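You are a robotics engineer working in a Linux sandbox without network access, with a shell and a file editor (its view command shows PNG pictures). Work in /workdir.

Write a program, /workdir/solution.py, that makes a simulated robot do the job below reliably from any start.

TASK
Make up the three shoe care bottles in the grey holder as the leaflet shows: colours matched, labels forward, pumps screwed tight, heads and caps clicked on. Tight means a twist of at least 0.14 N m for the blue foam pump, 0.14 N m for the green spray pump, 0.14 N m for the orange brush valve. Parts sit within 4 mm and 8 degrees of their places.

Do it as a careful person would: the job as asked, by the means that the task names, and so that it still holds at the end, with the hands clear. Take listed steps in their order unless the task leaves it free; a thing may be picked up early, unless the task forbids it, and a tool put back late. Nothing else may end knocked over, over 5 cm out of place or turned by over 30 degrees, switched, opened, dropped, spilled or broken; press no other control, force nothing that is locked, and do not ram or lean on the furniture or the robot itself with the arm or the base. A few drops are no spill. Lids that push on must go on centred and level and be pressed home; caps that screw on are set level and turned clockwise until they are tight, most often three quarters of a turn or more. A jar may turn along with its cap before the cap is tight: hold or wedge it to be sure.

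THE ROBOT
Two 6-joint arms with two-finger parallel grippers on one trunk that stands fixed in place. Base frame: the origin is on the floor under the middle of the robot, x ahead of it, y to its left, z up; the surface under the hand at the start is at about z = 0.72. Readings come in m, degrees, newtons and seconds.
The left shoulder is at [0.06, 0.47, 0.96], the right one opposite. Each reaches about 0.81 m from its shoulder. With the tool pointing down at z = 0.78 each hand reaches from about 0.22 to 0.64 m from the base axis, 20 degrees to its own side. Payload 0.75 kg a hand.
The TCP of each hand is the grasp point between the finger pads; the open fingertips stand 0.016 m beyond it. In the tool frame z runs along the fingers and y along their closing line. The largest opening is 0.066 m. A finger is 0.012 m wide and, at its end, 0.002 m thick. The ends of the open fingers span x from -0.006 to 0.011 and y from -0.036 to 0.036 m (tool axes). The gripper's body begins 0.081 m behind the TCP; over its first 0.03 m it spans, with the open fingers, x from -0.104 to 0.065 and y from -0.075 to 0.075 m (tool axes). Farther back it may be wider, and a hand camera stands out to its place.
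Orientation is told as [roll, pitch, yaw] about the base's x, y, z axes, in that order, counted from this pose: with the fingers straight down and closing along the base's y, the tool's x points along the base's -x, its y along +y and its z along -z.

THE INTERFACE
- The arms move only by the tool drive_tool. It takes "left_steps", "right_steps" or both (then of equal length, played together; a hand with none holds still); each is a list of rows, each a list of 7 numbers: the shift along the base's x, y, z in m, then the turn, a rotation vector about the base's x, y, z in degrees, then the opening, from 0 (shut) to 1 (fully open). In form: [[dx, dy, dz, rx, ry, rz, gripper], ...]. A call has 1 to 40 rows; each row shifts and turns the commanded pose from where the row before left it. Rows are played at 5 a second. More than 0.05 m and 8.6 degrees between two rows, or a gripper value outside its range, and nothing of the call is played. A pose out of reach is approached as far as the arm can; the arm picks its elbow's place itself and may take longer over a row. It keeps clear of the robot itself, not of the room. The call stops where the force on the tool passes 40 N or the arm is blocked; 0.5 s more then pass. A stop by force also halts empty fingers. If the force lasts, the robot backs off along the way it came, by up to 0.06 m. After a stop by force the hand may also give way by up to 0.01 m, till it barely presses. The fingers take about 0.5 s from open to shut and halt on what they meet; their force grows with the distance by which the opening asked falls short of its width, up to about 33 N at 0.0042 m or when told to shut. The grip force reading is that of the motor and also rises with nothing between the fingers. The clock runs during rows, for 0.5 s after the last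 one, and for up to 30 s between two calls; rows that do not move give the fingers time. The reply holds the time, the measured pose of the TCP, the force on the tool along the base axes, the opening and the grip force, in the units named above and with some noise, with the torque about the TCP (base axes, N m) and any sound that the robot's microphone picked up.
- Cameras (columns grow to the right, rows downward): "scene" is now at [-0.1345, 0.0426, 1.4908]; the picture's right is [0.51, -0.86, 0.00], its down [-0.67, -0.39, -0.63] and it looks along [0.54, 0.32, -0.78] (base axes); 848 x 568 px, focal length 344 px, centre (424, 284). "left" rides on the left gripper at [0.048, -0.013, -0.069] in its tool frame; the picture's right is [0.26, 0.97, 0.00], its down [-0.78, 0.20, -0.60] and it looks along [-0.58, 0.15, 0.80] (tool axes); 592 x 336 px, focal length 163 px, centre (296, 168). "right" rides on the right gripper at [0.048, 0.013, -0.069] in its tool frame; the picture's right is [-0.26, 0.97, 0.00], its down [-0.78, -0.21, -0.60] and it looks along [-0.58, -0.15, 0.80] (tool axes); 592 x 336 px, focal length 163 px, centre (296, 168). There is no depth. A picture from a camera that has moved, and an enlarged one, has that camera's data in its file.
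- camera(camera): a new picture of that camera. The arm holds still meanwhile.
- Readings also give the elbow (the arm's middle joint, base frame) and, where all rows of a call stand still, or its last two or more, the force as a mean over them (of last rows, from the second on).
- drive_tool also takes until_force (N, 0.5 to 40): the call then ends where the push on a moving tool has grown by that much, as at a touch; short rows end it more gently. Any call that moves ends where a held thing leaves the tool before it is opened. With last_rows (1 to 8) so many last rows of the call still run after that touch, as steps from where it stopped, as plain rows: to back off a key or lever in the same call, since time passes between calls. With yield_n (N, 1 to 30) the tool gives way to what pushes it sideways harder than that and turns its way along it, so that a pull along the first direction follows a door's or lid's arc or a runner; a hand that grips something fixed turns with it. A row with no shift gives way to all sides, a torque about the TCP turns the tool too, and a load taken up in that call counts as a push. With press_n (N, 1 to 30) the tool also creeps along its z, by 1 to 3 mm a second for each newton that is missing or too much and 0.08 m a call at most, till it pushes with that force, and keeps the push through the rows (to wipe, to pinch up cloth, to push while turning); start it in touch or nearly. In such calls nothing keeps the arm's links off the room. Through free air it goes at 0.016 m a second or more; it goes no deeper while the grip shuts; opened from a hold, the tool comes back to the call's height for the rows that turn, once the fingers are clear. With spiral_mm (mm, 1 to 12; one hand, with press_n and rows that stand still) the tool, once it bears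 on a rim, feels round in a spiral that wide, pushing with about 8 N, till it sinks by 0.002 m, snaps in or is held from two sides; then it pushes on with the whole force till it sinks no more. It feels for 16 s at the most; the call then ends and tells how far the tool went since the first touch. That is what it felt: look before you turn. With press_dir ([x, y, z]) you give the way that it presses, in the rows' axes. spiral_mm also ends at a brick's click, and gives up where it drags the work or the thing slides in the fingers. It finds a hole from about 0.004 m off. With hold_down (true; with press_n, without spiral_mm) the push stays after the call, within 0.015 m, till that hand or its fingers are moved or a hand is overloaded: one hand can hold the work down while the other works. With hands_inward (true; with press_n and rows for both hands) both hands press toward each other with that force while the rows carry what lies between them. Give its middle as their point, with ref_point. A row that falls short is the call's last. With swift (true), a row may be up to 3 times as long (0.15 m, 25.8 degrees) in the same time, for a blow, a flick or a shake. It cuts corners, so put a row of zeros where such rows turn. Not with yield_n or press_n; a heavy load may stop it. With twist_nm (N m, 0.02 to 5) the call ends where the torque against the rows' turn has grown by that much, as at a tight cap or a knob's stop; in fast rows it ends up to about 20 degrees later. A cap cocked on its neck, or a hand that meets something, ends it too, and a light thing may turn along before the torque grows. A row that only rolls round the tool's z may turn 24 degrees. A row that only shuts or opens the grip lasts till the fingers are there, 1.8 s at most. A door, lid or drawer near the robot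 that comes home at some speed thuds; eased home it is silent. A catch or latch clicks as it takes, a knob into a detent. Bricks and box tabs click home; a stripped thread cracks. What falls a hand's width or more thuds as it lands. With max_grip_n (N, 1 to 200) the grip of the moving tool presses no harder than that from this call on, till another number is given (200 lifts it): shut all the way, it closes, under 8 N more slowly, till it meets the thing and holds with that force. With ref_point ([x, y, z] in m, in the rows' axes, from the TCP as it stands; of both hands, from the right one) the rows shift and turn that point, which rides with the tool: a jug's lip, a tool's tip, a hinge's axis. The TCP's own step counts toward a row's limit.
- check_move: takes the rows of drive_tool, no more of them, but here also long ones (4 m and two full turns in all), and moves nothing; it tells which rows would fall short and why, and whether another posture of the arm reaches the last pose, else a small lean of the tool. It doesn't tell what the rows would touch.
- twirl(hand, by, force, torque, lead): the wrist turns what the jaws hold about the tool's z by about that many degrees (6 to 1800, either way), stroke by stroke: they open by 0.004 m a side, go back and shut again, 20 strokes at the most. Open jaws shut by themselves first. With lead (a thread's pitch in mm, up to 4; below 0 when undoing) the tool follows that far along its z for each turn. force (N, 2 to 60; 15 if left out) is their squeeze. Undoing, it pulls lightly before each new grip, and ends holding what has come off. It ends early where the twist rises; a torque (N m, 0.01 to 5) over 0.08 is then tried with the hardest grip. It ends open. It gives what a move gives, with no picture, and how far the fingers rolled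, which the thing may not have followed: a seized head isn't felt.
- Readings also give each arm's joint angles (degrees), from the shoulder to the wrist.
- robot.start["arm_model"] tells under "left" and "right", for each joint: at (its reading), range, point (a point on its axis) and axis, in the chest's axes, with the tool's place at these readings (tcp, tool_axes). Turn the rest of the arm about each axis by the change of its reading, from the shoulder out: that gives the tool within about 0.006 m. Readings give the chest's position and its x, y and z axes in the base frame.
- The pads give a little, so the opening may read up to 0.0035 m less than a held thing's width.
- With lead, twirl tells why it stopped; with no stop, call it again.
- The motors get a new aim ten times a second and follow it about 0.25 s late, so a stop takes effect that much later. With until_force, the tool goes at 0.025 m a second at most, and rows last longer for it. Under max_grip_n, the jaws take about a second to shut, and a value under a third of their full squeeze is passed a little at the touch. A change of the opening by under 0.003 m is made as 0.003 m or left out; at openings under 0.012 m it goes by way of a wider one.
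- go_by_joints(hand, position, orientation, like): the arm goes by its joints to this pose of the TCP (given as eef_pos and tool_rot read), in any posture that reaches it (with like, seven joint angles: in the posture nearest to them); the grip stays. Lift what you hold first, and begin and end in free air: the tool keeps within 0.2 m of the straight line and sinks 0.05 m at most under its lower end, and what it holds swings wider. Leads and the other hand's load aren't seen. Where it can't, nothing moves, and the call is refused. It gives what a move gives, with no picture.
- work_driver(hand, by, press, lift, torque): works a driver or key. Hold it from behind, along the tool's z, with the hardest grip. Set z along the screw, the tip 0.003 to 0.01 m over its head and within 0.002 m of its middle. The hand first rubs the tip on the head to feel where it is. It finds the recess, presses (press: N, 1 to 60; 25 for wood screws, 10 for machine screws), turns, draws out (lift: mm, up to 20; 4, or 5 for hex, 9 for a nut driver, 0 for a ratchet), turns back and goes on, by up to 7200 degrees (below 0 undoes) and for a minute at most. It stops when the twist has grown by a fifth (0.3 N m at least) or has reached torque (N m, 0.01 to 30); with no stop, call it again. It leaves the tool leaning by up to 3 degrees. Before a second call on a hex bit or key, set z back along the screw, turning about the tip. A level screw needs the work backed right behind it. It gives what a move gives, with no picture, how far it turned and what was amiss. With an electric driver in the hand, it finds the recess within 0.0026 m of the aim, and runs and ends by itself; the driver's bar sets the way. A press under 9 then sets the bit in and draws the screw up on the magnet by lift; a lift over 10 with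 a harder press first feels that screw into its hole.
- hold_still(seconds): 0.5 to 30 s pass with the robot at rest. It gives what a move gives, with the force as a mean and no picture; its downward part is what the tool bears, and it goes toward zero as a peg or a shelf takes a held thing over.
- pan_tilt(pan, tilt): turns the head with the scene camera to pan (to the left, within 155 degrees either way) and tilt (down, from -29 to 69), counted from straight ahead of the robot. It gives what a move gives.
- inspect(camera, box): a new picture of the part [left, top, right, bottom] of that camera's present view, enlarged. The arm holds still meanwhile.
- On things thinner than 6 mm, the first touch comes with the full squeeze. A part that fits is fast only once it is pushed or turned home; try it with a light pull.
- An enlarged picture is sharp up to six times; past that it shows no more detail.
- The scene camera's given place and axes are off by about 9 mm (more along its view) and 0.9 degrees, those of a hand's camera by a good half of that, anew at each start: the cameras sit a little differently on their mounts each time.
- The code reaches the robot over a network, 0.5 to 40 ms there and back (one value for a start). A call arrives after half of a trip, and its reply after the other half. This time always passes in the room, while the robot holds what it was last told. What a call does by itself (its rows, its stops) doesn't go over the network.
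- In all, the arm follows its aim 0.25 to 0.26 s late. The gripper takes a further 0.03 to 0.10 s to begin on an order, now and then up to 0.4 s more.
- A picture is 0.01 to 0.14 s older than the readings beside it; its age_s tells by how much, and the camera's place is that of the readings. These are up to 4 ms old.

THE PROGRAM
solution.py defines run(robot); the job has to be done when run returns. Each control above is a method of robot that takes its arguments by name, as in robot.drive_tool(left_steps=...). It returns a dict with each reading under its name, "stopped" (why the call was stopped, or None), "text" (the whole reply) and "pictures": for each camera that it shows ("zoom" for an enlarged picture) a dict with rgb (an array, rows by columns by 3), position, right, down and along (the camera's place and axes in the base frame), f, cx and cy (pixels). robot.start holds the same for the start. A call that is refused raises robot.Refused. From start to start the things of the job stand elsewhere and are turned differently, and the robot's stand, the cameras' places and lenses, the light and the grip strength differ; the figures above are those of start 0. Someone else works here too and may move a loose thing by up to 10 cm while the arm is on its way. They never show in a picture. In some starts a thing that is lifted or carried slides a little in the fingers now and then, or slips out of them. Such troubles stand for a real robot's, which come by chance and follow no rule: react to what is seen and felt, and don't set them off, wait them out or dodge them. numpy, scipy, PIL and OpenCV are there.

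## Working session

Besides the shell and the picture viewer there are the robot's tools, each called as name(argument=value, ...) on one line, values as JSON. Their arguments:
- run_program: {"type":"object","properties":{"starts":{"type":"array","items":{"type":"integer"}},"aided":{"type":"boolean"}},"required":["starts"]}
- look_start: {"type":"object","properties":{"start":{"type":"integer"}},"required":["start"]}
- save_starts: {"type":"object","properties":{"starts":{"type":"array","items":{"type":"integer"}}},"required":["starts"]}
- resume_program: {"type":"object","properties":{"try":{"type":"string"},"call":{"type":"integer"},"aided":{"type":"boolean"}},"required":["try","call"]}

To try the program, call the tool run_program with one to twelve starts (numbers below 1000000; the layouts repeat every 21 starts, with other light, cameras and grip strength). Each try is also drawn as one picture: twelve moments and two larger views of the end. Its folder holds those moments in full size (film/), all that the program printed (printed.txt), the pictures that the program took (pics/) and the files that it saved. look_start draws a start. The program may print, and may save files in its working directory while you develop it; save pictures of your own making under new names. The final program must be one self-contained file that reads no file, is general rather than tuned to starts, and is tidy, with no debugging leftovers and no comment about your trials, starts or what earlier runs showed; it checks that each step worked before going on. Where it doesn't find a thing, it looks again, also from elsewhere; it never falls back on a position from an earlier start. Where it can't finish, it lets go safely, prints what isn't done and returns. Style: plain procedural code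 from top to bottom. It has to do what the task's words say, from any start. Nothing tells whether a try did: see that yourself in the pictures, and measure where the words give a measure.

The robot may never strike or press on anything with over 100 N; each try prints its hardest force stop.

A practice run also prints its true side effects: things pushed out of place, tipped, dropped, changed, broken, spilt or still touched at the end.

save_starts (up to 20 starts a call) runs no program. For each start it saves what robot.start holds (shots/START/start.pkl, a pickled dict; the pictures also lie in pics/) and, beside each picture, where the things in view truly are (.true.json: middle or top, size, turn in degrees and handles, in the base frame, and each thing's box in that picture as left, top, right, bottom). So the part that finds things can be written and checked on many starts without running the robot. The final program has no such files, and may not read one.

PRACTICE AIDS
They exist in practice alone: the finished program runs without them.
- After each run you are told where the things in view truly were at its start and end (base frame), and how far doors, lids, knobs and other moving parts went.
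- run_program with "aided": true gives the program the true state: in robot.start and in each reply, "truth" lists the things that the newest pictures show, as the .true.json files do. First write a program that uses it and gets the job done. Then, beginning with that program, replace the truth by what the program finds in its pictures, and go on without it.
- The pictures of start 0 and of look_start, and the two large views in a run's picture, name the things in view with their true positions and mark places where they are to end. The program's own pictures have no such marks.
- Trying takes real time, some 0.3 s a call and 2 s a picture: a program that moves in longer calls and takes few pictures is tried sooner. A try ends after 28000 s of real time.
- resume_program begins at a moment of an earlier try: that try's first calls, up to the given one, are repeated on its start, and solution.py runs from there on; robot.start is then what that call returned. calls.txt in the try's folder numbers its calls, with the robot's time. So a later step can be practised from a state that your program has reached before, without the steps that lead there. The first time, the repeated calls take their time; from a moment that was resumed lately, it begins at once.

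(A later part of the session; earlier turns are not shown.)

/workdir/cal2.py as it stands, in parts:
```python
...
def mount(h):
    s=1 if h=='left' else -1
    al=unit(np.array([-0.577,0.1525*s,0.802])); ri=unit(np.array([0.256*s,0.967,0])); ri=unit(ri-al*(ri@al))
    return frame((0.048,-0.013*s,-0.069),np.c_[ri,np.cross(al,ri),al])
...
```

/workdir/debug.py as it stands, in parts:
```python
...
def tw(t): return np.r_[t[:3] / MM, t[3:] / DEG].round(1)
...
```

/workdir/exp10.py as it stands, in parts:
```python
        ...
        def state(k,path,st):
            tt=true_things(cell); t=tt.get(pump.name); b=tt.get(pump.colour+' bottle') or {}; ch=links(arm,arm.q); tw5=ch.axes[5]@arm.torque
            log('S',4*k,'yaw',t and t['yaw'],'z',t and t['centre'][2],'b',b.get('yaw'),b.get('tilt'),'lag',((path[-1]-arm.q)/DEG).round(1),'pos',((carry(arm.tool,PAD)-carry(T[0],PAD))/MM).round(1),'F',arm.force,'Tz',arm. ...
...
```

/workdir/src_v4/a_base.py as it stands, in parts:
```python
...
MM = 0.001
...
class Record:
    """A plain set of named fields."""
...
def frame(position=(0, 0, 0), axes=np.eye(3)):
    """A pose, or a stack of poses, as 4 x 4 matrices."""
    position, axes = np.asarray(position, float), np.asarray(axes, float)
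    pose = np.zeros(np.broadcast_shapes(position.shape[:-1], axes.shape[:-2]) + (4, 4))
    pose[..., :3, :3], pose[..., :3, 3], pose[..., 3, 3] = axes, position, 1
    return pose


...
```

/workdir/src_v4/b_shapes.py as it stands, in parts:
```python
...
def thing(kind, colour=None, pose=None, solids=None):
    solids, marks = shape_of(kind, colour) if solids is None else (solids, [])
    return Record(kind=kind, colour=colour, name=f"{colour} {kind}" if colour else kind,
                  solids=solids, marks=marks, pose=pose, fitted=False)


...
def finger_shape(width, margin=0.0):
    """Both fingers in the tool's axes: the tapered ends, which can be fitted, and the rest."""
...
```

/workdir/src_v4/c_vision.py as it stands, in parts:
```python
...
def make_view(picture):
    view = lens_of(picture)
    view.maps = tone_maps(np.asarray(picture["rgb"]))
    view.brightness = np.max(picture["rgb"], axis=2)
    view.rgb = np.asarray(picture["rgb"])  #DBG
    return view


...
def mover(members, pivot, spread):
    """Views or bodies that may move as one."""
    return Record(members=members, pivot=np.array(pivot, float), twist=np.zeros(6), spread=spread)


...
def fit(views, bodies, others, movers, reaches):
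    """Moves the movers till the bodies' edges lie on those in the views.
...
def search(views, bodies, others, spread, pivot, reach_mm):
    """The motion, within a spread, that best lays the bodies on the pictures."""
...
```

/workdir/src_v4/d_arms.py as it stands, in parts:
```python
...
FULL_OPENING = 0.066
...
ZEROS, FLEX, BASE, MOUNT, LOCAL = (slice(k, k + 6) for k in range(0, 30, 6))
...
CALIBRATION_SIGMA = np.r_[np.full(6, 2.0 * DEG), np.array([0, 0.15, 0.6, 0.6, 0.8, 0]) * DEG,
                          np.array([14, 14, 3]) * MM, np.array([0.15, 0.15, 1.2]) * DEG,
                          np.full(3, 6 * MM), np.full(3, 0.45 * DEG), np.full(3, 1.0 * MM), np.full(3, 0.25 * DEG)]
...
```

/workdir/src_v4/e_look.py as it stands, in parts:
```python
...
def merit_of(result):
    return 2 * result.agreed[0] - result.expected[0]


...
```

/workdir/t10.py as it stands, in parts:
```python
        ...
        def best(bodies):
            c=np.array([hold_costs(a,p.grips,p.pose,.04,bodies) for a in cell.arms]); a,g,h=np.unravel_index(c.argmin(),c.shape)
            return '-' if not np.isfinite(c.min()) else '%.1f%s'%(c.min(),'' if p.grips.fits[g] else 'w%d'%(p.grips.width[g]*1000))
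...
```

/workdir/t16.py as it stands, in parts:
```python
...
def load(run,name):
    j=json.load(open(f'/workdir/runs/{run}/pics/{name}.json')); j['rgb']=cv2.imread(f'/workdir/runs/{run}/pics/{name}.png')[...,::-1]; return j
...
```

```bash
cd /workdir && ls runs/028_start23 | head -30; ls runs/028_start23/pics | head -40; head -40 runs/028_start23/calls.txt | cut -c1-200; grep -n "FIT [1-6] " runs/028_start*/log.txt | cut -c1-260 | head -80
```

```text
calls.txt
cp119.pkl
cp137.pkl
cp328.pkl
cp33.pkl
cp343.pkl
cp379.pkl
cp397.pkl
cp430.pkl
cp450.pkl
cp487.pkl
cp547.pkl
cp558.pkl
cp579.pkl
cp614.pkl
cp664.pkl
cp682.pkl
cp698.pkl
cp716.pkl
cp729.pkl
cp74.pkl
cp746.pkl
cp760.pkl
cp778.pkl
cp90.pkl
film
film.png
fit001.jpg
fit002.jpg
fit003.jpg
000_left.json
000_left.png
000_right.json
000_right.png
000_scene.json
000_scene.png
006_scene.json
006_scene.png
007_zoom.json
007_zoom.png
008_zoom.json
008_zoom.png
009_zoom.json
009_zoom.png
010_zoom.json
010_zoom.png
011_zoom.json
011_zoom.png
012_zoom.json
012_zoom.png
015_right.json
015_right.png
017_right.json
017_right.png
021_left.json
021_left.png
024_left.json
024_left.png
027_left.json
027_left.png
028_zoom.json
028_zoom.png
032_left.json
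032_left.png
033_zoom.json
033_zoom.png
036_zoom.json
036_zoom.png
037_zoom.json
037_zoom.png
1 5.8 s drive_tool
2 12.4 s drive_tool
3 13.6 s pan_tilt
4 13.6 s camera
5 17.8 s inspect
6 17.9 s inspect
7 18.1 s inspect
8 18.2 s inspect
9 18.4 s inspect
10 18.5 s inspect
11 42.4 s drive_tool
12 42.4 s camera
13 45.7 s drive_tool
14 45.8 s camera
15 52.4 s drive_tool
16 56.8 s drive_tool
17 56.8 s camera
18 60.4 s drive_tool
19 60.4 s camera
20 70.1 s drive_tool
21 70.2 s camera
22 70.3 s inspect
23 79.8 s drive_tool
24 80.7 s drive_tool
25 80.8 s camera
26 80.9 s inspect
27 86.5 s drive_tool
28 86.5 s inspect
29 86.6 s inspect
30 86.8 s inspect
31 86.9 s inspect
32 87.1 s inspect
33 87.2 s inspect
34 107.7 s drive_tool
35 114.9 s drive_tool
36 115.0 s camera
37 115.5 s camera
38 118.0 s drive_tool
39 118.0 s camera
40 119.8 s drive_tool
runs/028_start20/log.txt:37:FIT 1 s[-0.8 -2.1 -1.1 0.1 -0.1 0.1] Ho:880/909 R:319/319 bB:267/270 gB:257/261 oB:300/322 bP:213/300 gP:144/233 oP:200/243 bH:54/64 gH:77/77 oH:47/47 bC:88/88 gC:70/70 oC:140/140
runs/028_start20/log.txt:40:FIT 2 r[-8.3 -32.3 1.8 -1 1.1 -1.5]  Ho:61/63 R:105/106 gB:112/112 oB:30/32 bP:77/85 gP:22/33 oP:98/101 gH:17/20 oH:11/11 gC:40/40 oC:36/41 bP[0.3 -0 -0 0 -0 -1]
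runs/028_start20/log.txt:43:FIT 3 r[-1.3 -0.8 -2.4 0.1 0.3 0]  Ho:325/347 R:11/11 gB:99/102 oB:47/47 gP:50/64 oH:13/13 bC:19/19 gC:30/30 gP[-0.1 0.2 -0 1.2 1 -1.8]
runs/028_start20/log.txt:48:FIT 4 l[-5.4 -34.1 0.6 1.7 -0.5 0.7]  Ho:88/103 R:48/51 bB:53/86 gB:99/99 oB:66/80 bP:5/10 oP:16/19 gH:16/20 oH:8/8 bC:19/19 gC:42/42 oC:61/61
runs/028_start20/log.txt:51:FIT 5 l[-3.8 -1.1 0.7 0.1 -0.1 -0]  Ho:261/279 R:4/4 bB:8/8 oB:78/84 gP:24/26 oP:32/35 gH:16/18 oH:9/10 bC:69/70 gC:46/46 oC:49/49 bC[1.1 -0 0 0 -0 0]
runs/028_start20/log.txt:57:FIT 6 l[-0.3 1.7 -2 0.4 -0.3 0.3]  Ho:288/356 bB:150/151 gB:56/77 oB:214/227 gP:27/64 bH:6/10 gH:43/65 oH:22/25 gC:101/103 oC:59/61 bB[0.1 1 -0 -0 0 0.8] oB[-0.8 0.2 0 -0 -0 -0] oH[-1 0.2 0 0 0 0]
runs/028_start23/log.txt:26:FIT 1 s[-0.3 -1.2 -1.5 0.1 -0.1 0] Ho:869/900 R:306/309 bB:280/284 gB:462/472 oB:135/135 bP:61/61 gP:280/284 oP:286/311 bH:70/70 gH:119/119 oH:46/46 bC:70/70 gC:140/140 oC:70/70
runs/028_start23/log.txt:29:FIT 2 r[-10.1 16.1 26.7 1.9 -4.7 3.9]  Ho:72/183 R:113/113 bB:33/80 gB:84/96 oB:36/66 gP:58/61 oP:25/34 bH:14/23 gH:18/18 oH:13/13 bC:57/57 gC:66/66 oC:49/49 gC[-0.4 1 0 0 -0 -0]
runs/028_start23/log.txt:33:FIT 3 r[-5.7 -8.5 -1.9 -0.4 0.6 0.1]  Ho:205/215 R:78/78 bB:0/8 gB:24/53 oB:27/65 bP:6/15 bH:29/34 gH:44/44 oH:10/10 gC:56/56 oC:57/62
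runs/028_start23/log.txt:39:FIT 4 l[-6.2 7.9 3.7 -2 2.3 3.7]  Ho:130/140 R:77/78 bB:92/93 gB:86/95 oB:31/45 bP:15/16 oP:45/50 bH:18/21 oH:16/16 bC:19/23 gC:49/49 oC:50/50 bB[0.4 0.8 -0 0 -0 -0] bH[-0.8 0.2 -0 -0 0 -0] oH[-0 -0.8 0 -0 -0 0] gC[-0 -0.8 0 -0 -0 0
runs/028_start23/log.txt:42:FIT 5 l[-2.3 0.4 -1.8 -0.1 -0.1 0.1]  Ho:308/334 R:26/27 gB:22/31 oB:77/90 bP:22/22 oP:124/125 bH:20/28 oH:19/19 bC:3/3 oC:68/68 bP[0.1 -0.2 0.1 1 -0.2 -0.8]
runs/028_start23/log.txt:48:FIT 6 l[2 -1.1 1.4 0.3 0.1 -0.2]  Ho:167/195 bB:167/210 gB:144/170 oB:101/113 bP:14/46 oP:194/238 bB[-1.7 0.2 0 0 -0 0.6] gB[-1.3 0.1 0 -0 0 -0.5] oB[-1.6 0.2 0 0 -0 0.4] bP[-0.5 0.3 0.1 -0.6 -1.9 2.9] oP[1.4 -0 -1.1 0.3 -0 1.1]
runs/028_start24/log.txt:32:FIT 1 s[-0.2 -1.8 -0.9 0.1 -0 0.1] Ho:985/1023 R:333/333 bB:288/292 gB:161/188 oB:248/248 bP:352/389 gP:303/306 oP:566/578 bH:62/70 gH:70/70 oH:46/46 bC:241/252 gC:227/227 oC:88/88
runs/028_start24/log.txt:35:FIT 2 r[7.3 -14.2 5.9 2.1 3.5 0.2]  Ho:151/162 R:77/78 bB:68/94 oB:1/2 bP:79/80 gP:61/68 oP:42/43 bH:15/23 gH:24/28 oH:6/6 gC:34/34 oC:13/13 bB[-0.2 0.1 -0 0 -0 -0.8]
runs/028_start24/log.txt:38:FIT 3 r[-0.9 -1.6 -1.5 -0.5 -0.2 -0]  Ho:306/320 R:50/50 bB:47/64 gB:35/43 bP:3/3 gP:94/109 oP:72/80 bH:15/20 oH:12/12 bC:34/37 gC:70/70 oC:53/53 bB[-0 0.9 0 0 0 -0.2] gB[-1.2 0.7 -0 0 -0 0.2]
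runs/028_start24/log.txt:43:FIT 4 l[9.2 -5.4 5.2 0.8 2.3 0.2]  Ho:106/117 R:16/16 bB:80/92 gB:26/30 oB:76/85 bP:74/77 gP:23/24 bH:22/24 gH:28/32 oH:4/4 bC:32/33 gC:5/5 oC:26/27
runs/028_start24/log.txt:46:FIT 5 l[-0.9 1 -1.6 -0 -0.1 0]  Ho:276/282 R:22/22 bB:3/3 gB:116/124 oB:3/3 bP:56/56 gP:61/66 oP:14/16 bH:27/31 gH:12/17 oH:16/16 bC:53/56 gC:22/22 oC:53/53 gB[1 0.4 0 0 0 1.7] gC[-0.5 -0.8 0 -0 -0 0]
runs/028_start24/log.txt:52:FIT 6 l[-2.3 0.6 -1.1 -0 0.4 -0.1]  Ho:111/166 bB:38/42 gB:119/129 oB:179/183 gP:0/2 oP:11/14 bH:43/57 oH:45/46 oC:40/40
runs/028_start25/log.txt:26:FIT 1 s[-0.3 -1 -0.9 0.1 -0.1 0] Ho:1042/1095 R:321/326 bB:307/308 gB:173/196 oB:206/206 bP:74/93 gP:333/336 oP:707/734 bH:64/70 gH:70/70 oH:98/98 bC:70/70 gC:81/81 oC:70/70
runs/028_start25/log.txt:29:FIT 2 r[-3.2 0.4 4.8 1.1 1.4 -1]  Ho:148/159 R:63/76 bB:4/4 oB:66/66 bP:1/1 gP:81/87 oP:53/54 bH:15/24 gH:13/20 oH:9/9 bC:39/44 gC:45/45 oC:43/43 gP[-0.4 0.1 -0 -0 -0 0.8]
runs/028_start25/log.txt:32:FIT 3 r[-2.5 -0.8 -0.6 -0.2 -0.3 -0.1]  Ho:312/331 R:51/52 bB:5/8 gB:49/64 oB:29/29 bP:27/32 oP:119/119 gH:29/32 oH:11/11 bC:39/56 oC:41/41
runs/028_start25/log.txt:37:FIT 4 l[-1.7 -2.7 2.8 0.2 -0 0.9]  Ho:149/164 R:2/2 bB:64/69 gB:53/64 oB:92/95 gP:103/108 gH:4/5 oH:8/8 bC:42/42 oC:48/48 bB[0.8 0.3 0 -0 -0 -1.1] gB[-0.2 0.8 -0 -0 -0 0.3] gP[-0.4 -0.1 -0 0 -0 -1.9]
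runs/028_start25/log.txt:40:FIT 5 l[-1.5 0.1 -0.5 0.1 0.5 -0.4]  Ho:323/342 R:27/28 bB:84/86 gB:103/115 bP:10/12 gP:97/100 oP:51/54 gH:26/26 oH:3/3 bC:34/34 oC:65/65 gP[-0.1 -0.3 0 0 -0 -0.8] bC[-1.4 0.2 -0 -0 -0 -0]
runs/028_start25/log.txt:46:FIT 6 l[-0.8 2.2 -1.4 0.8 0.3 -0.2]  Ho:41/41 bB:149/159 gB:50/50 oB:196/233 gP:23/36 oP:0/2 gH:13/13 bC:37/38 oC:14/14 bB[-0.1 -0.1 -0 -0 -0 1.4]
runs/028_start26/log.txt:24:FIT 1 s[-0.3 -1.7 -1.1 0.1 -0.1 0.1] Ho:1038/1102 R:322/325 bB:197/202 gB:373/404 oB:273/273 bP:180/190 gP:214/218 oP:310/320 bH:62/70 gH:94/94 oH:190/190 bC:100/100 gC:140/140 oC:246/246
runs/028_start26/log.txt:27:FIT 2 r[-4.6 -18.9 6.4 2 0.8 1.7]  Ho:129/147 R:72/97 gB:23/25 oB:38/38 bP:36/39 gP:66/75 oP:65/71 bH:14/27 gH:11/19 bC:36/56 gC:37/38 oC:31/31 oB[-0.2 0.8 0 0 -0 -0.4] oP[0.3 -0.3 0.1 -0 0 0.8]
runs/028_start26/log.txt:30:FIT 3 r[2 -4.1 -1.9 -0.1 -0.9 -0.2]  Ho:284/308 R:65/70 bB:35/56 gB:4/5 oB:58/58 bP:36/41 gP:76/81 bH:20/34 gH:18/29 oH:2/3 bC:19/47 oC:58/58 bH[0.4 0.8 0 0 -0 0]
runs/028_start26/log.txt:36:FIT 4 l[3.3 -22.7 -2.8 1.7 -3.8 -3.6]  Ho:168/188 bB:24/24 gB:75/93 oB:85/87 bP:29/30 gP:94/96 oP:37/56 bH:25/27 gH:0/2 oH:8/8 bC:43/53 gC:54/55 oB[0.1 -0.7 0 -0 0 -0.8] oP[0 0.4 -0.4 0.2 -1.7 -1.8] gC[-0.2 -2.1 0 -0 -0 0]
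runs/028_start26/log.txt:39:FIT 5 l[-2.9 -3.1 -0.1 0.4 0.2 -0.1]  Ho:313/342 R:27/28 bB:65/67 gB:16/19 oB:102/105 bP:25/25 gP:95/96 oP:22/32 gH:15/24 oH:20/20 gC:40/40 oC:25/25 bB[-0 -0.1 -0 -0 -0 -1.1] oP[0 0.2 -0.2 0.1 -1 -0.9]
runs/028_start26/log.txt:45:FIT 6 l[-1.7 -2 3.4 0.7 -0 0.2]  Ho:158/213 bB:151/169 gB:79/93 oB:119/126 bP:25/39 oP:10/35 gH:32/49 bC:104/111 gC:38/39 oC:9/9 bB[0.6 0.5 -0 -0 -0 1] gB[-0.7 -0.3 0 -0 -0 -1.1] bC[-1 -0 0 -0 0 -0]
runs/028_start27/log.txt:23:FIT 1 s[-0.2 -0.6 -0.7 0 -0 0] Ho:969/1021 R:307/307 bB:187/197 gB:131/136 oB:383/383 bP:427/450 oP:172/219 bH:80/87 gH:279/280 oH:63/63 bC:90/90 gC:139/140 oC:70/70
runs/028_start27/log.txt:26:FIT 2 r[-13.2 9.5 0.7 -0.2 -2.4 0.5]  Ho:157/175 R:71/72 gB:30/31 oB:9/9 bP:64/67 oP:39/44 gH:12/17 oH:10/10 bC:36/36 gC:19/19 oC:41/41
runs/028_start27/log.txt:29:FIT 3 r[-0.6 -0.5 -0 -0.1 -0.1 -0.1]  Ho:293/316 R:52/52 bB:47/67 gB:87/95 oB:6/6 bP:0/2 oP:44/50 bH:15/18 gH:32/34 bC:60/60 oC:20/20
runs/028_start27/log.txt:35:FIT 4 l[-9.4 0.9 -3.1 1.3 -4 -5.5]  Ho:151/173 bB:32/33 gB:32/32 oB:79/88 bP:12/12 oP:43/44 oC:46/46
runs/028_start27/log.txt:38:FIT 5 l[-2.4 -0.5 0.4 0.6 -0.3 0.2]  Ho:304/331 R:22/22 bB:121/127 gB:94/96 oB:44/44 bP:25/26 oP:53/59 gH:13/13 bC:27/28 oC:55/55 bB[0.2 -0.2 -0 0 -0 1.4]
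runs/028_start27/log.txt:46:FIT 6 l[-3.1 4.4 -0.7 0.6 -0.1 0.2]  Ho:333/361 R:67/82 bB:196/196 gB:76/94 oB:55/55 bP:68/74 gP:30/64 oP:124/130 bH:17/19 bC:40/40 bB[-0.8 -0.2 -0 -0 0 -1.7] gB[-0.6 0.9 -0 -0 -0 0.8] oP[-0.3 -1 0 0 -0 -0] bC[-1.4 -0.4 0 0 0 0]
runs/028_start28/log.txt:5:FIT 1 s[0 -0.1 0.1 -0 -0 -0] Ho:36/64
runs/028_start29/log.txt:26:FIT 1 s[-0.2 -1.6 -1 0.1 -0 0.1] Ho:1038/1063 R:288/309 bB:439/458 gB:364/381 oB:191/191 bP:369/390 gP:243/299 oP:76/76 bH:64/70 gH:115/115 oH:96/96 bC:82/82 gC:116/116 oC:70/70
runs/028_start29/log.txt:29:FIT 2 r[11.5 1.6 -1.8 0.5 2.9 -3.3]  Ho:14/16 R:113/113 bB:106/107 gB:9/13 bP:92/98 gP:100/101 bH:26/29 gH:16/18 oH:8/8 bC:48/48 gC:39/39 oC:34/34
runs/028_start29/log.txt:32:FIT 3 r[-3.3 3.8 0.3 0.4 0.5 0.3]  Ho:238/249 R:76/76 bB:32/34 bP:41/49 oP:13/13 bH:23/26 oH:11/11 bC:46/54
runs/028_start29/log.txt:37:FIT 4 l[3.2 1.9 2.9 1 1.3 0.7]  Ho:140/149 R:37/37 bB:94/94 gB:87/91 oB:40/41 bP:112/113 gP:114/117 oP:19/19 bH:15/24 gH:13/15 bC:46/46 oC:42/42 bB[-0.1 -1 -0 -0 -0 0.1] oC[-0 -0.8 0 0 0 -0]
runs/028_start29/log.txt:40:FIT 5 l[-1.3 0.8 -1.5 -0.1 -0.1 -0]  Ho:358/379 R:20/20 bB:6/6 oB:10/10 bP:112/112 gP:69/70 oP:26/26 bH:15/21 gH:28/38 bC:50/57 oC:23/23
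runs/028_start29/log.txt:46:FIT 6 l[0.3 -0.6 1.1 0.2 -0.1 0]  Ho:219/257 R:40/45 bB:213/225 gB:214/216 bP:41/46 gP:16/19 oP:99/100 bH:72/86 gH:57/57 bC:48/63 oC:47/54 oP[0.2 0.4 -0 0 0 0.9] oC[0.1 0.9 -0 -0 0 -0]
runs/028_start30/log.txt:28:FIT 1 s[-0 0.9 0.5 -0 0 -0] Ho:1105/1166 R:347/348 bB:229/235 gB:161/178 oB:177/177 bP:232/244 gP:235/241 oP:515/534 bH:249/249 gH:273/280 oH:95/95 bC:265/265 gC:70/70 oC:83/83
runs/028_start30/log.txt:31:FIT 2 r[29.7 -4.7 4 -1 1.1 3.4]  Ho:133/148 R:103/103 bB:60/77 oB:108/108 bP:82/90 gP:45/49 oP:78/86 bH:11/17 gH:14/19 oH:6/6 bC:41/41 gC:52/52 oC:42/42 bB[0.2 0.1 -0 0 0 1.6] bP[-0.3 0.1 -0 -0 -0 0.9]
runs/028_start30/log.txt:34:FIT 3 r[0.3 -0.5 -0.2 0 -0.1 -0.1]  Ho:320/342 R:53/53 bB:28/33 gB:33/47 oB:95/95 bP:29/33 bH:35/35 gH:41/43 bC:33/33 oC:64/64
runs/028_start30/log.txt:39:FIT 4 l[27.1 2.5 -1.8 3.1 -2.8 -2.4]  Ho:142/158 R:49/49 bB:92/93 gB:35/49 oB:90/90 bP:102/112 oP:113/118 gH:23/23 oH:7/8 bC:39/39 gC:12/12 oC:50/50 bB[-0.3 0.2 -0 -0 -0 -0.9] oB[-0.5 0.4 0 0 0 -1] bP[0.2 0 -0 0 -0 -2.1] oP[-0.3 0.3
runs/028_start30/log.txt:42:FIT 5 l[-0.6 1.5 -1.5 -0.2 0.3 -0]  Ho:319/348 R:31/32 gB:115/122 bP:88/97 oP:65/73 bH:13/13 gH:17/17 oH:3/3 bC:45/45 oC:57/57 bP[-0.1 -0.1 -0 0 -0 -1.1]
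runs/028_start30/log.txt:48:FIT 6 l[-1.8 -0.2 0.1 0.2 0.1 0.1]  Ho:163/190 bB:220/228 gB:106/106 oB:243/244 bP:24/29 oP:22/27 gH:11/12 oH:50/50 bC:72/72 oC:48/48
runs/028_start31/log.txt:27:FIT 1 s[-0.3 0 -0.6 -0 -0 0] Ho:980/1018 R:357/359 bB:231/244 gB:190/192 oB:255/256 bP:692/705 gP:114/119 oP:184/191 bH:74/74 gH:131/131 oH:94/94 bC:71/71 gC:107/107 oC:116/125
runs/028_start31/log.txt:30:FIT 2 r[1.3 3.2 4.1 1.9 0.8 -0.2]  Ho:183/204 R:36/43 bP:34/35 gP:30/34 oP:52/58 gH:13/16 oH:8/8 gC:36/36 oC:30/32
runs/028_start31/log.txt:33:FIT 3 r[0.8 -1.1 -0.3 0.1 -0.1 0]  Ho:251/258 R:83/83 bB:75/88 gB:30/54 oB:32/36 bP:74/79 oP:94/96 gH:2/8 oH:10/10 bC:36/37 gC:36/36 oC:42/45 bB[0.2 0.5 -0 0 -0 -1.9] bP[0.8 -0 0 -0 0 -0.2]
runs/028_start31/log.txt:38:FIT 4 l[3.2 3.2 2.8 -1.2 1.8 2.1]  Ho:180/202 bB:49/72 gB:34/41 oB:34/34 oP:47/49 gH:12/20 oH:8/8 gC:9/9 oC:13/17 gB[-0.2 0.8 -0 0 -0 -0.1]
runs/028_start31/log.txt:41:FIT 5 l[-1.9 -0.4 0.1 0.3 0.1 0.1]  Ho:239/253 R:51/60 bB:69/88 gB:102/120 oB:49/49 bP:37/38 oP:96/101 oH:1/1 gC:27/27 oC:34/39 bB[0.1 -0.9 -0 -0 -0 -0.2] oB[-0.4 0.2 -0 0 0 1]
runs/028_start31/log.txt:47:FIT 6 l[2.5 3.6 -1.3 -0.4 0.3 -0.1]  Ho:0/2 R:9/11 bB:152/171 gB:151/170 oB:222/235 gP:1/3 oP:90/103 gH:49/52 oH:4/4 gC:19/20 oC:13/13 bB[-0.6 0.3 -0 0 -0 1.8] gB[0.4 -0.8 0 -0 0 0.5] oP[0.8 -0.4 0 -0 0 0.2]
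runs/028_start32/log.txt:27:FIT 1 s[0.1 -0.6 0.1 0 0 0] Ho:961/993 R:343/348 bB:181/208 gB:408/412 oB:252/252 bP:278/291 gP:235/235 oP:376/398 bH:91/101 gH:110/110 oH:94/94 bC:70/70 gC:70/70 oC:114/114
runs/028_start32/log.txt:30:FIT 2 r[14 -4.6 -1.5 -2.6 -2.3 4.2]  Ho:137/150 R:63/87 bB:36/37 oB:38/42 bP:70/76 gP:29/32 oP:65/72 bH:11/12 gH:14/14 oH:13/13 bC:41/48 gC:46/46 oC:24/36
runs/028_start32/log.txt:33:FIT 3 r[-0.4 -1.1 0 -0.2 -0.3 -0]  Ho:303/319 R:77/77 bB:71/78 gB:30/37 oB:25/25 gP:46/50 oP:11/11 oH:12/12 bC:51/55 gC:33/33 oC:57/57
runs/028_start32/log.txt:38:FIT 4 l[13.2 -4.2 4 -1.2 1.3 2.8]  Ho:138/154 R:31/36 bB:49/74 gB:77/77 oB:79/88 gP:27/28 oP:46/46 bH:14/17 oH:8/8 bC:43/43 gC:50/50 oC:7/7 bB[-0.1 -1 0 0 -0 -0.4] gB[0.6 0.2 -0 0 -0 1] oB[-0.1 1.1 0 0 0 -0] oP[0.3 0.5 -0.3 -0.3 0.1
runs/028_start32/log.txt:41:FIT 5 l[-1.8 -1.7 0.5 -0.3 0.3 0.2]  Ho:272/290 R:36/37 bB:59/88 gB:119/120 gP:29/29 oP:14/14 bH:12/14 bC:38/38 gC:60/60 oC:41/41
runs/028_start32/log.txt:47:FIT 6 l[-0.5 1.7 -3.4 -0.1 -0 0.2]  Ho:234/268 bB:33/46 gB:139/146 oB:149/152 gP:21/32 oP:3/3 gH:3/3 bC:1/1 gC:3/4 bB[-0.9 0.3 -0 0 0 -0.1] gB[-0.4 0.2 -0 -0 0 -0.9]
runs/028_start33/log.txt:29:FIT 1 s[-0.1 -1.8 -1.3 0.1 -0.1 0.1] Ho:812/871 R:312/312 bB:138/138 gB:158/164 oB:442/442 bP:184/215 gP:177/226 oP:341/360 bH:62/70 gH:99/99 oH:191/191 bC:140/140 gC:116/116 oC:132/132
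runs/028_start33/log.txt:32:FIT 2 r[-5.2 0.9 4.9 1.7 0.7 1.7]  Ho:109/117 R:76/76 bB:61/63 bP:5/5 gP:68/71 oP:85/89 bH:15/21 gH:16/20 oH:8/8 bC:43/48 gC:8/8
runs/028_start33/log.txt:35:FIT 3 r[-0.4 -1.1 -1 0 -0.4 -0]  Ho:210/224 R:54/54 bB:72/76 gB:52/57 oB:34/45 bP:9/14 gP:87/90 bH:31/36 oH:20/20 bC:35/46 oC:42/42 gB[-0.3 0.3 -0 0 0 0.8]
runs/028_start33/log.txt:40:FIT 4 l[-4.1 3.1 3.4 3.2 -0.3 -1]  Ho:110/129 R:1/1 gB:54/60 oB:77/77 bP:19/19 gP:77/79 oP:85/86 bH:18/21 gH:18/18 bC:34/40 oC:34/34 gB[-0.1 -0 -0 -0 -0 -1.2]
runs/028_start33/log.txt:43:FIT 5 l[-0.5 1.1 -2.3 -0 0.1 -0.2]  Ho:263/287 R:24/26 bB:63/77 gB:93/95 oB:104/105 bP:31/35 gP:99/107 oP:78/83 bH:25/27 gH:22/22 oC:51/55
runs/028_start33/log.txt:49:FIT 6 l[-0.8 3.3 -0.6 0.4 -0.1 -0.1]  Ho:249/289 bB:94/98 gB:162/195 oB:172/172 bP:19/45 oP:94/113 gH:36/36 bC:113/115 gC:7/7 oC:31/40 bB[-1 0.2 -0 0 -0 1.5] gB[1 -0.3 0 -0 -0 0.5] oC[-1.2 -0 0 0 -0 0]
```

```bash
cd /workdir && cat dev.py; cat runs/028_start23/pics/015_right.json; cat > t45.py <<'EOF'
from dev import *
import glob, json, sys
from PIL import Image
def pic(path):
    d = json.load(open(path[:-4] + '.json')); d['rgb'] = np.array(Image.open(path).convert('RGB')); return d
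if __name__ == '__main__':
    for run in sys.argv[1:]:
        cp = sorted(glob.glob(f'runs/{run}/cp*.pkl'), key=lambda p: int(p.split('cp')[-1][:-4]))[0]
        cell = pickle.load(open(cp, 'rb'))
        for arm in cell.arms:
            print(run, arm.name, 'state mount', tw(arm.state[MOUNT]))
            for p in sorted(glob.glob(f'runs/{run}/pics/*_{arm.name}.png'))[:4]:
                view = make_view(pic(p))
                fingers = thing("fingers", pose=frame(), solids=finger_shape(0.066))
                lens = Record(**{**vars(view), "pose": arm.mount, "screens": []})
                camera = mover([lens], arm.mount[:3, 3], np.diag(CALIBRATION_SIGMA[MOUNT] ** 2))
                camera.twist = -search([lens], [fingers], [], camera.spread, camera.pivot, 4.0); s0 = camera.twist
                r = fit([lens], [fingers], [], [camera], (4, 3, 2, 1.5, 1.0, 0.7))
                print('   ', p.split('/')[-1], tw(s0), tw(camera.twist), '%d/%d' % (r.agreed[0], r.expected[0]))
EOF
export OMP_NUM_THREADS=1; python3 t45.py 028_start23 028_start24
```

```text
import glob,pickle,sys,time,json,os
exec(''.join(open(f).read() for f in sorted(glob.glob('/workdir/src/*.py')))+'\n'+open('/workdir/debug.py').read())
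def truth_things(truth):
    out={}
    for t in truth:
        n=t['name']; c=[k for k in COLOURS if k in n]
        if not c: continue
        kind='bottle' if 'bottle' in n else 'cap' if 'cap' in n else 'head' if ('head' in n or 'button' in n) else 'pump' if ('pump' in n or 'valve' in n) else None
        if kind is None or 'size' not in t: continue
        if kind=='bottle' and t['size'][2]>0.11: continue
        b=thing(kind,c[0]); b.truth=t
        b.pose=frame(np.array(t['centre'])-UP*t['size'][2]/2,about(2,(t['yaw']+90)*DEG))
        out[b.name]=b
    return out
{"position": [0.2717, -0.1047, 1.034], "right": [-0.046, 0.9987, 0.0197], "down": [0.74, 0.0208, 0.6722], "along": [0.671, 0.0455, -0.7401], "f": 162.8, "cx": 296.0, "cy": 168.0, "age_s": 0.029}028_start23 left state mount [1.1 1.7 6.9 0.2 -0.3 -0.2]
    000_left.png [1.9 1.1 5.9 0.4 -0.2 -0.8] [0.6 1.8 7.2 0.1 0.1 -0.2] 84/88
    021_left.png [0 2.4 8.6 -0.2 0.1 0.5] [0.6 1.8 7.3 0.1 0.1 -0.2] 82/88
    024_left.png [1.2 2.6 5.7 0.5 0.5 0.7] [0.6 1.8 7.3 0.1 0.1 -0.2] 85/88
    027_left.png [1.5 2.6 4.4 0.7 0.1 -0.5] [0.6 1.9 7.3 0.1 0.1 -0.2] 81/88
028_start23 right state mount [6.9 -2.7 18 -0.5 0.1 0.1]
    000_right.png [0.8 -1 -4.7 0.9 -0 0.4] [2.1 -1.8 -6.3 -0.1 0 0.1] 78/87
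    015_right.png [7.5 -3.1 16 -0.3 0.7 -0.2] [6.6 -2.7 20.1 -0 0.1 0] 63/93
    017_right.png [2.3 -2.5 -3.2 0 -0.6 -0.2] [2.1 -1.9 -6.2 -0.1 0 0.1] 78/87
    046_right.png [1.1 -1.1 -1.4 0.9 -0.2 0] [2.1 -1.8 -6.3 -0.1 0 0.1] 87/87
028_start24 left state mount [4.7 -4.5 -4.3 0.2 0.1 -0.1]
    000_left.png [3.6 -5.4 -7.1 -0.9 1.5 0.3] [4.6 -4.6 -3.9 0.2 0.1 -0.2] 83/88
    021_left.png [5 -2.3 -4.3 0.4 0.4 0.6] [4.6 -4.6 -3.9 0.1 0.1 -0.1] 85/88
    023_left.png [3.4 -4.7 -4.2 0.7 0.9 -1.3] [4.6 -4.6 -3.8 0.1 0 -0.1] 88/88
    026_left.png [1 -5.9 -0.7 -0.8 2 -0.6] [4.6 -4.6 -3.9 0.1 0 -0.1] 83/88
028_start24 right state mount [-5.8 3 -0.2 -0.4 0.4 -0.1]
    000_right.png [-6 3.4 2.2 0.5 -0 0] [-5.6 3.4 0.4 -0.1 0 0] 78/85
    014_right.png [-5 5.2 -0.7 0.6 0 0.7] [-5.6 3.4 0.4 -0.1 0.1 0] 84/85
    016_right.png [-7.3 -2.1 4.9 -1.1 0.6 -0.7] [-7.5 0.3 6.9 0.1 -0 -0.3] 77/86
    053_right.png [-6.3 0.9 -0.8 -1.3 1.1 -0.8] [-5.7 3.4 0.5 -0.1 0.1 0] 84/85
```

View /workdir/runs/028_start23/pics/015_right.png

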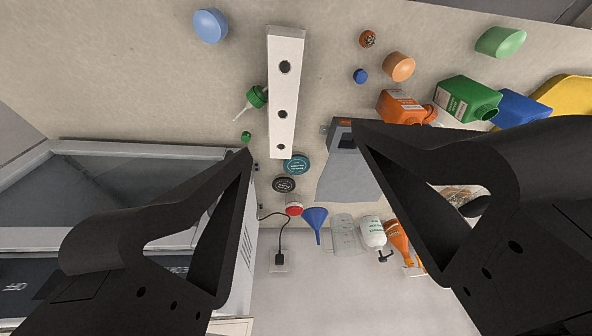

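```bash
cd /workdir && cat > t46.py <<'EOF'
from t45 import *
def mount_fit(arm, views, multi=True):
    fingers = thing("fingers", pose=frame(), solids=finger_shape(FULL_OPENING))
    lenses = [Record(**{**vars(view), "pose": arm.mount, "screens": []}) for view in views]
    spread = np.diag(CALIBRATION_SIGMA[MOUNT] ** 2)
    starts = [np.zeros(6)] + [-search(some, [fingers], [], spread, arm.mount[:3, 3], 4.0) for some in [lenses] + ([[l] for l in lenses] if multi else [])]
    out = []
    for s in starts:
        for l in lenses: l.pose = arm.mount
        camera = mover(lenses, arm.mount[:3, 3], spread); camera.twist = s
        r = fit(lenses, [fingers], [], [camera], (4, 3, 2, 1.5, 1.0, 0.7))
        out.append((merit_of(r), r.share[0], camera.twist))
    return out
if __name__ == '__main__':
    for run in sys.argv[1:]:
        run = run.split('/')[-1]
        cps = sorted(glob.glob(f'runs/{run}/cp*.pkl'), key=lambda p: int(p.split('cp')[-1][:-4]))
        if not cps: continue
        cell = pickle.load(open(cps[0], 'rb'))
        for arm in cell.arms:
            ps = sorted(glob.glob(f'runs/{run}/pics/*_{arm.name}.png'))[:3]
            V = [make_view(pic(p)) for p in ps]
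            o3 = mount_fit(arm, V); best = max(o3, key=lambda o: o[0])
            o2 = mount_fit(arm, V[:2]); b2 = max(o2, key=lambda o: o[0])
            d = lambda o: '%.1f' % np.linalg.norm((o[2] - best[2])[:3] / MM)
            print(run, arm.name[0], tw(best[2]), '%.2f' % best[1], '| 3:', *[d(o) + '(%.2f)' % o[1] for o in o3], '| 2:', d(b2), '%.2f' % b2[1], '| used', '%.1f' % np.linalg.norm((arm.state[MOUNT] - best[2])[:3] / MM), flush=True)
EOF
export OMP_NUM_THREADS=1; (python3 t46.py runs/028_start* > /tmp/a.txt &) ; python3 t46.py runs/026_start* > /tmp/b.txt; sleep 5; cat /tmp/a.txt /tmp/b.txt
```

```text
028_start20 l [4.1 -1.5 -5.5 -0 0.1 -0.1] 0.91 | 3: 8.3(0.85) 0.0(0.91) 0.0(0.91) 0.1(0.91) 0.0(0.91) | 2: 0.1 0.87 | used 0.8
028_start20 r [0.2 3.6 -8.8 -0.1 0 0.3] 0.99 | 3: 7.7(0.92) 0.0(0.99) 0.0(0.99) 0.0(0.99) 0.0(0.99) | 2: 0.0 0.99 | used 0.4
028_start23 l [0.5 1.8 7.3 0.1 0.1 -0.3] 0.95 | 3: 0.0(0.95) 0.0(0.95) 0.0(0.95) 0.0(0.95) 0.0(0.95) | 2: 0.0 0.94 | used 0.8
028_start23 r [2 -1.9 -6.5 -0.1 0.1 0.1] 0.87 | 3: 13.3(0.83) 0.0(0.87) 0.0(0.87) 28.4(0.66) 0.0(0.87) | 2: 0.1 0.85 | used 25.0
028_start24 l [4.5 -4.6 -4.1 0.2 0.1 -0.2] 0.98 | 3: 7.4(0.91) 0.0(0.98) 0.0(0.97) 0.0(0.97) 0.0(0.97) | 2: 0.0 0.96 | used 0.3
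028_start24 r [-5.8 3.3 0.2 -0.2 0.2 -0] 0.96 | 3: 3.5(0.41) 0.0(0.96) 0.0(0.96) 0.0(0.96) 7.9(0.89) | 2: 0.1 0.95 | used 0.5
028_start25 l [-5.9 -1.9 4.4 0.1 0.2 0] 0.98 | 3: 13.1(0.60) 0.0(0.98) 0.0(0.98) 0.0(0.98) 0.0(0.98) | 2: 0.1 0.98 | used 0.5
028_start25 r [-0.6 1.4 3.9 0 0.2 0] 0.95 | 3: 0.0(0.95) 0.0(0.95) 0.0(0.95) 0.0(0.95) 0.0(0.95) | 2: 0.1 0.94 | used 0.1
028_start26 l [-5.5 -2.1 2.1 -0 0.1 -0] 0.91 | 3: 6.9(0.66) 0.0(0.91) 0.0(0.91) 0.0(0.91) 0.0(0.91) | 2: 0.1 0.88 | used 0.3
028_start26 r [0.8 -2.4 8.9 0.4 0.2 -0.4] 0.98 | 3: 0.0(0.98) 0.0(0.98) 0.0(0.98) 0.0(0.98) 0.0(0.98) | 2: 0.0 0.97 | used 0.4
028_start27 l [-3.3 -2.6 -2.2 0.2 0.1 -0.3] 0.96 | 3: 0.0(0.96) 0.0(0.96) 0.0(0.96) 0.0(0.96) 0.0(0.96) | 2: 0.1 0.95 | used 0.6
028_start27 r [-3.4 -1 -4 -0 0 0.3] 0.94 | 3: 10.1(0.56) 0.0(0.94) 0.0(0.94) 0.0(0.94) 0.0(0.94) | 2: 0.1 0.94 | used 0.2
028_start29 l [-2.6 2 1.8 0 0.1 -0.1] 0.97 | 3: 0.0(0.97) 0.0(0.97) 0.0(0.97) 0.0(0.97) 0.0(0.97) | 2: 0.1 0.95 | used 0.3
028_start29 r [-2.6 -2.7 7.4 -0.1 0.1 0.1] 0.91 | 3: 0.0(0.91) 0.0(0.91) 0.0(0.91) 0.0(0.91) 0.0(0.91) | 2: 0.0 0.89 | used 7.1
028_start30 l [4.8 3.8 3.3 -0 -0 -0.1] 0.93 | 3: 6.7(0.38) 0.0(0.93) 0.0(0.93) 0.0(0.93) 0.0(0.93) | 2: 0.1 0.91 | used 0.3
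028_start30 r [9.7 0.7 0.5 0.1 0.1 -0.1] 0.96 | 3: 9.9(0.35) 0.0(0.96) 0.0(0.96) 0.0(0.96) 0.0(0.96) | 2: 0.0 0.94 | used 0.2
028_start31 l [-4.8 5.5 3.3 0.3 0.1 -0.7] 0.97 | 3: 14.9(0.54) 0.0(0.96) 0.0(0.96) 0.0(0.97) 0.0(0.97) | 2: 0.1 0.96 | used 0.2
028_start31 r [0.1 -3.7 -5 0.1 0.2 -0] 0.98 | 3: 13.0(0.93) 0.0(0.98) 0.0(0.98) 0.0(0.98) 0.1(0.97) | 2: 0.1 0.99 | used 0.4
028_start32 l [-0.3 2 3.8 -0.3 -0 0.2] 0.97 | 3: 0.0(0.97) 0.0(0.97) 0.0(0.97) 0.0(0.97) 0.0(0.97) | 2: 0.0 0.96 | used 0.4
028_start32 r [6.9 0.6 3.5 -0.1 0.3 0.1] 0.97 | 3: 9.8(0.37) 0.0(0.97) 0.0(0.97) 0.0(0.97) 0.0(0.97) | 2: 0.1 0.96 | used 0.3
028_start33 l [2.3 -0.7 -4.1 -0.1 0.1 0.1] 0.98 | 3: 0.0(0.98) 0.0(0.98) 0.0(0.98) 0.0(0.98) 0.0(0.98) | 2: 0.0 0.97 | used 0.2
028_start33 r [-1.5 0.3 6.2 0 0 0.1] 0.95 | 3: 0.0(0.95) 0.0(0.95) 0.0(0.95) 0.0(0.95) 0.0(0.95) | 2: 0.1 0.94 | used 0.2
026_start10 l [-2.5 -3.9 5.2 0.1 0 -0.2] 0.98 | 3: 7.6(0.92) 0.0(0.98) 0.0(0.98) 0.0(0.98) 0.0(0.98) | 2: 0.0 0.97 | used 0.6
026_start10 r [-3 -2.1 3.4 0.1 0.3 -0.1] 0.98 | 3: 0.0(0.98) 0.0(0.98) 0.0(0.98) 0.0(0.98) 0.0(0.98) | 2: 0.2 0.98 | used 0.3
026_start11 l [-3.6 -2.9 2.3 0 0 0.1] 1.00 | 3: 8.3(0.54) 0.0(1.00) 0.0(1.00) 0.0(1.00) 0.0(1.00) | 2: 0.0 0.99 | used 0.2
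026_start11 r [-2.7 5.9 -4.9 0 -0 -0.1] 0.94 | 3: 5.9(0.46) 0.0(0.94) 0.0(0.94) 0.0(0.94) 0.0(0.94) | 2: 0.1 0.93 | used 0.2
026_start12 l [7.3 -1.5 -11.1 0.1 0.1 -0.1] 0.96 | 3: 19.7(0.74) 0.0(0.96) 0.0(0.96) 0.0(0.96) 0.0(0.96) | 2: 0.1 0.94 | used 0.8
026_start12 r [-3.8 -1.9 4.9 0.3 0.1 -0.5] 0.96 | 3: 0.0(0.96) 0.0(0.96) 0.0(0.96) 0.0(0.96) 0.0(0.96) | 2: 0.1 0.94 | used 0.1
026_start13 l [8.3 -2.8 -1.6 0.3 -0 -0.4] 0.95 | 3: 5.8(0.38) 0.0(0.95) 0.0(0.95) 0.0(0.95) 0.0(0.95) | 2: 0.1 0.93 | used 0.5
026_start13 r [0.3 -5.5 0.5 0 0.1 -0.3] 0.98 | 3: 12.6(0.90) 0.0(0.98) 0.0(0.98) 0.0(0.98) 0.0(0.98) | 2: 0.1 0.98 | used 0.2
026_start14 l [-5.5 0.4 2.7 0.1 0.1 -0.1] 0.98 | 3: 8.4(0.55) 0.0(0.98) 0.0(0.98) 0.0(0.98) 0.0(0.98) | 2: 0.0 0.97 | used 0.3
026_start14 r [3.4 6.3 6.8 -0.2 0.2 0.1] 0.98 | 3: 11.8(0.16) 0.0(0.98) 0.0(0.98) 0.0(0.98) 0.0(0.98) | 2: 0.1 0.97 | used 0.2
026_start15 l [-4.1 3.4 -3.6 0 0.1 -0.1] 0.93 | 3: 7.9(0.42) 0.0(0.93) 0.0(0.93) 0.0(0.93) 0.0(0.93) | 2: 0.1 0.90 | used 0.6
026_start15 r [-0.6 -6.7 9.7 0.1 0.2 0] 0.95 | 3: 10.9(0.37) 0.0(0.95) 0.0(0.95) 0.0(0.95) 20.2(0.55) | 2: 0.1 0.94 | used 0.1
026_start16 l [-6.3 2.7 3 0.3 0.1 -0.5] 0.95 | 3: 8.8(0.40) 0.0(0.95) 0.0(0.95) 0.0(0.95) 0.0(0.95) | 2: 0.1 0.93 | used 0.6
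026_start16 r [-5.4 -0.1 0.8 -0 0.2 -0] 0.96 | 3: 8.5(0.58) 0.0(0.96) 0.0(0.96) 0.0(0.96) 18.5(0.57) | 2: 0.1 0.95 | used 0.2
026_start17 l [0.3 -4.7 -1.8 0 0.1 0] 0.95 | 3: 7.6(0.90) 0.0(0.95) 0.0(0.95) 0.0(0.95) 0.0(0.95) | 2: 0.1 0.93 | used 1.3
026_start17 r [-3.6 0.9 -1.9 -0.1 0.2 0.1] 0.93 | 3: 0.0(0.93) 0.0(0.93) 0.0(0.93) 0.0(0.93) 0.0(0.93) | 2: 0.1 0.95 | used 0.4
026_start18 l [-2 0.6 2.9 -0.1 0.1 -0] 0.91 | 3: 0.0(0.91) 0.0(0.91) 0.0(0.91) 0.0(0.91) 0.0(0.91) | 2: 0.1 0.88 | used 1.2
026_start18 r [-5.7 2.9 -5 -0.1 0.2 -0] 0.95 | 3: 8.5(0.35) 0.0(0.94) 0.0(0.95) 0.0(0.95) 0.0(0.95) | 2: 0.1 0.93 | used 0.3
026_start19 l [-2.2 1.6 2.7 -0.1 0.1 0.1] 0.94 | 3: 0.0(0.94) 0.0(0.94) 0.0(0.94) 0.0(0.94) 0.0(0.94) | 2: 0.0 0.91 | used 0.3
026_start19 r [1.4 -0 2 -0.1 0 0.2] 0.98 | 3: 0.0(0.98) 0.0(0.98) 0.0(0.98) 0.0(0.98) 0.0(0.98) | 2: 0.0 0.97 | used 0.3
026_start21 l [2.8 4 3 0 -0 -0.3] 0.96 | 3: 9.9(0.57) 0.0(0.96) 0.0(0.96) 0.0(0.96) 0.0(0.96) | 2: 0.1 0.95 | used 0.2
026_start21 r [-6.1 -2.4 5 0 0.2 -0] 0.88 | 3: 11.4(0.49) 0.0(0.88) 0.0(0.87) 0.0(0.88) 0.0(0.88) | 2: 0.0 0.99 | used 0.5
026_start22 l [6 -2.9 -0.4 -0.1 0.1 0.1] 0.95 | 3: 6.3(0.43) 0.0(0.95) 0.0(0.95) 0.0(0.95) 0.0(0.95) | 2: 0.1 0.92 | used 0.8
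026_start22 r [-2.3 -4.6 6.5 -0 -0 0.1] 0.97 | 3: 2.6(0.75) 0.0(0.97) 0.0(0.97) 0.0(0.97) 0.0(0.97) | 2: 0.1 0.98 | used 0.3
```

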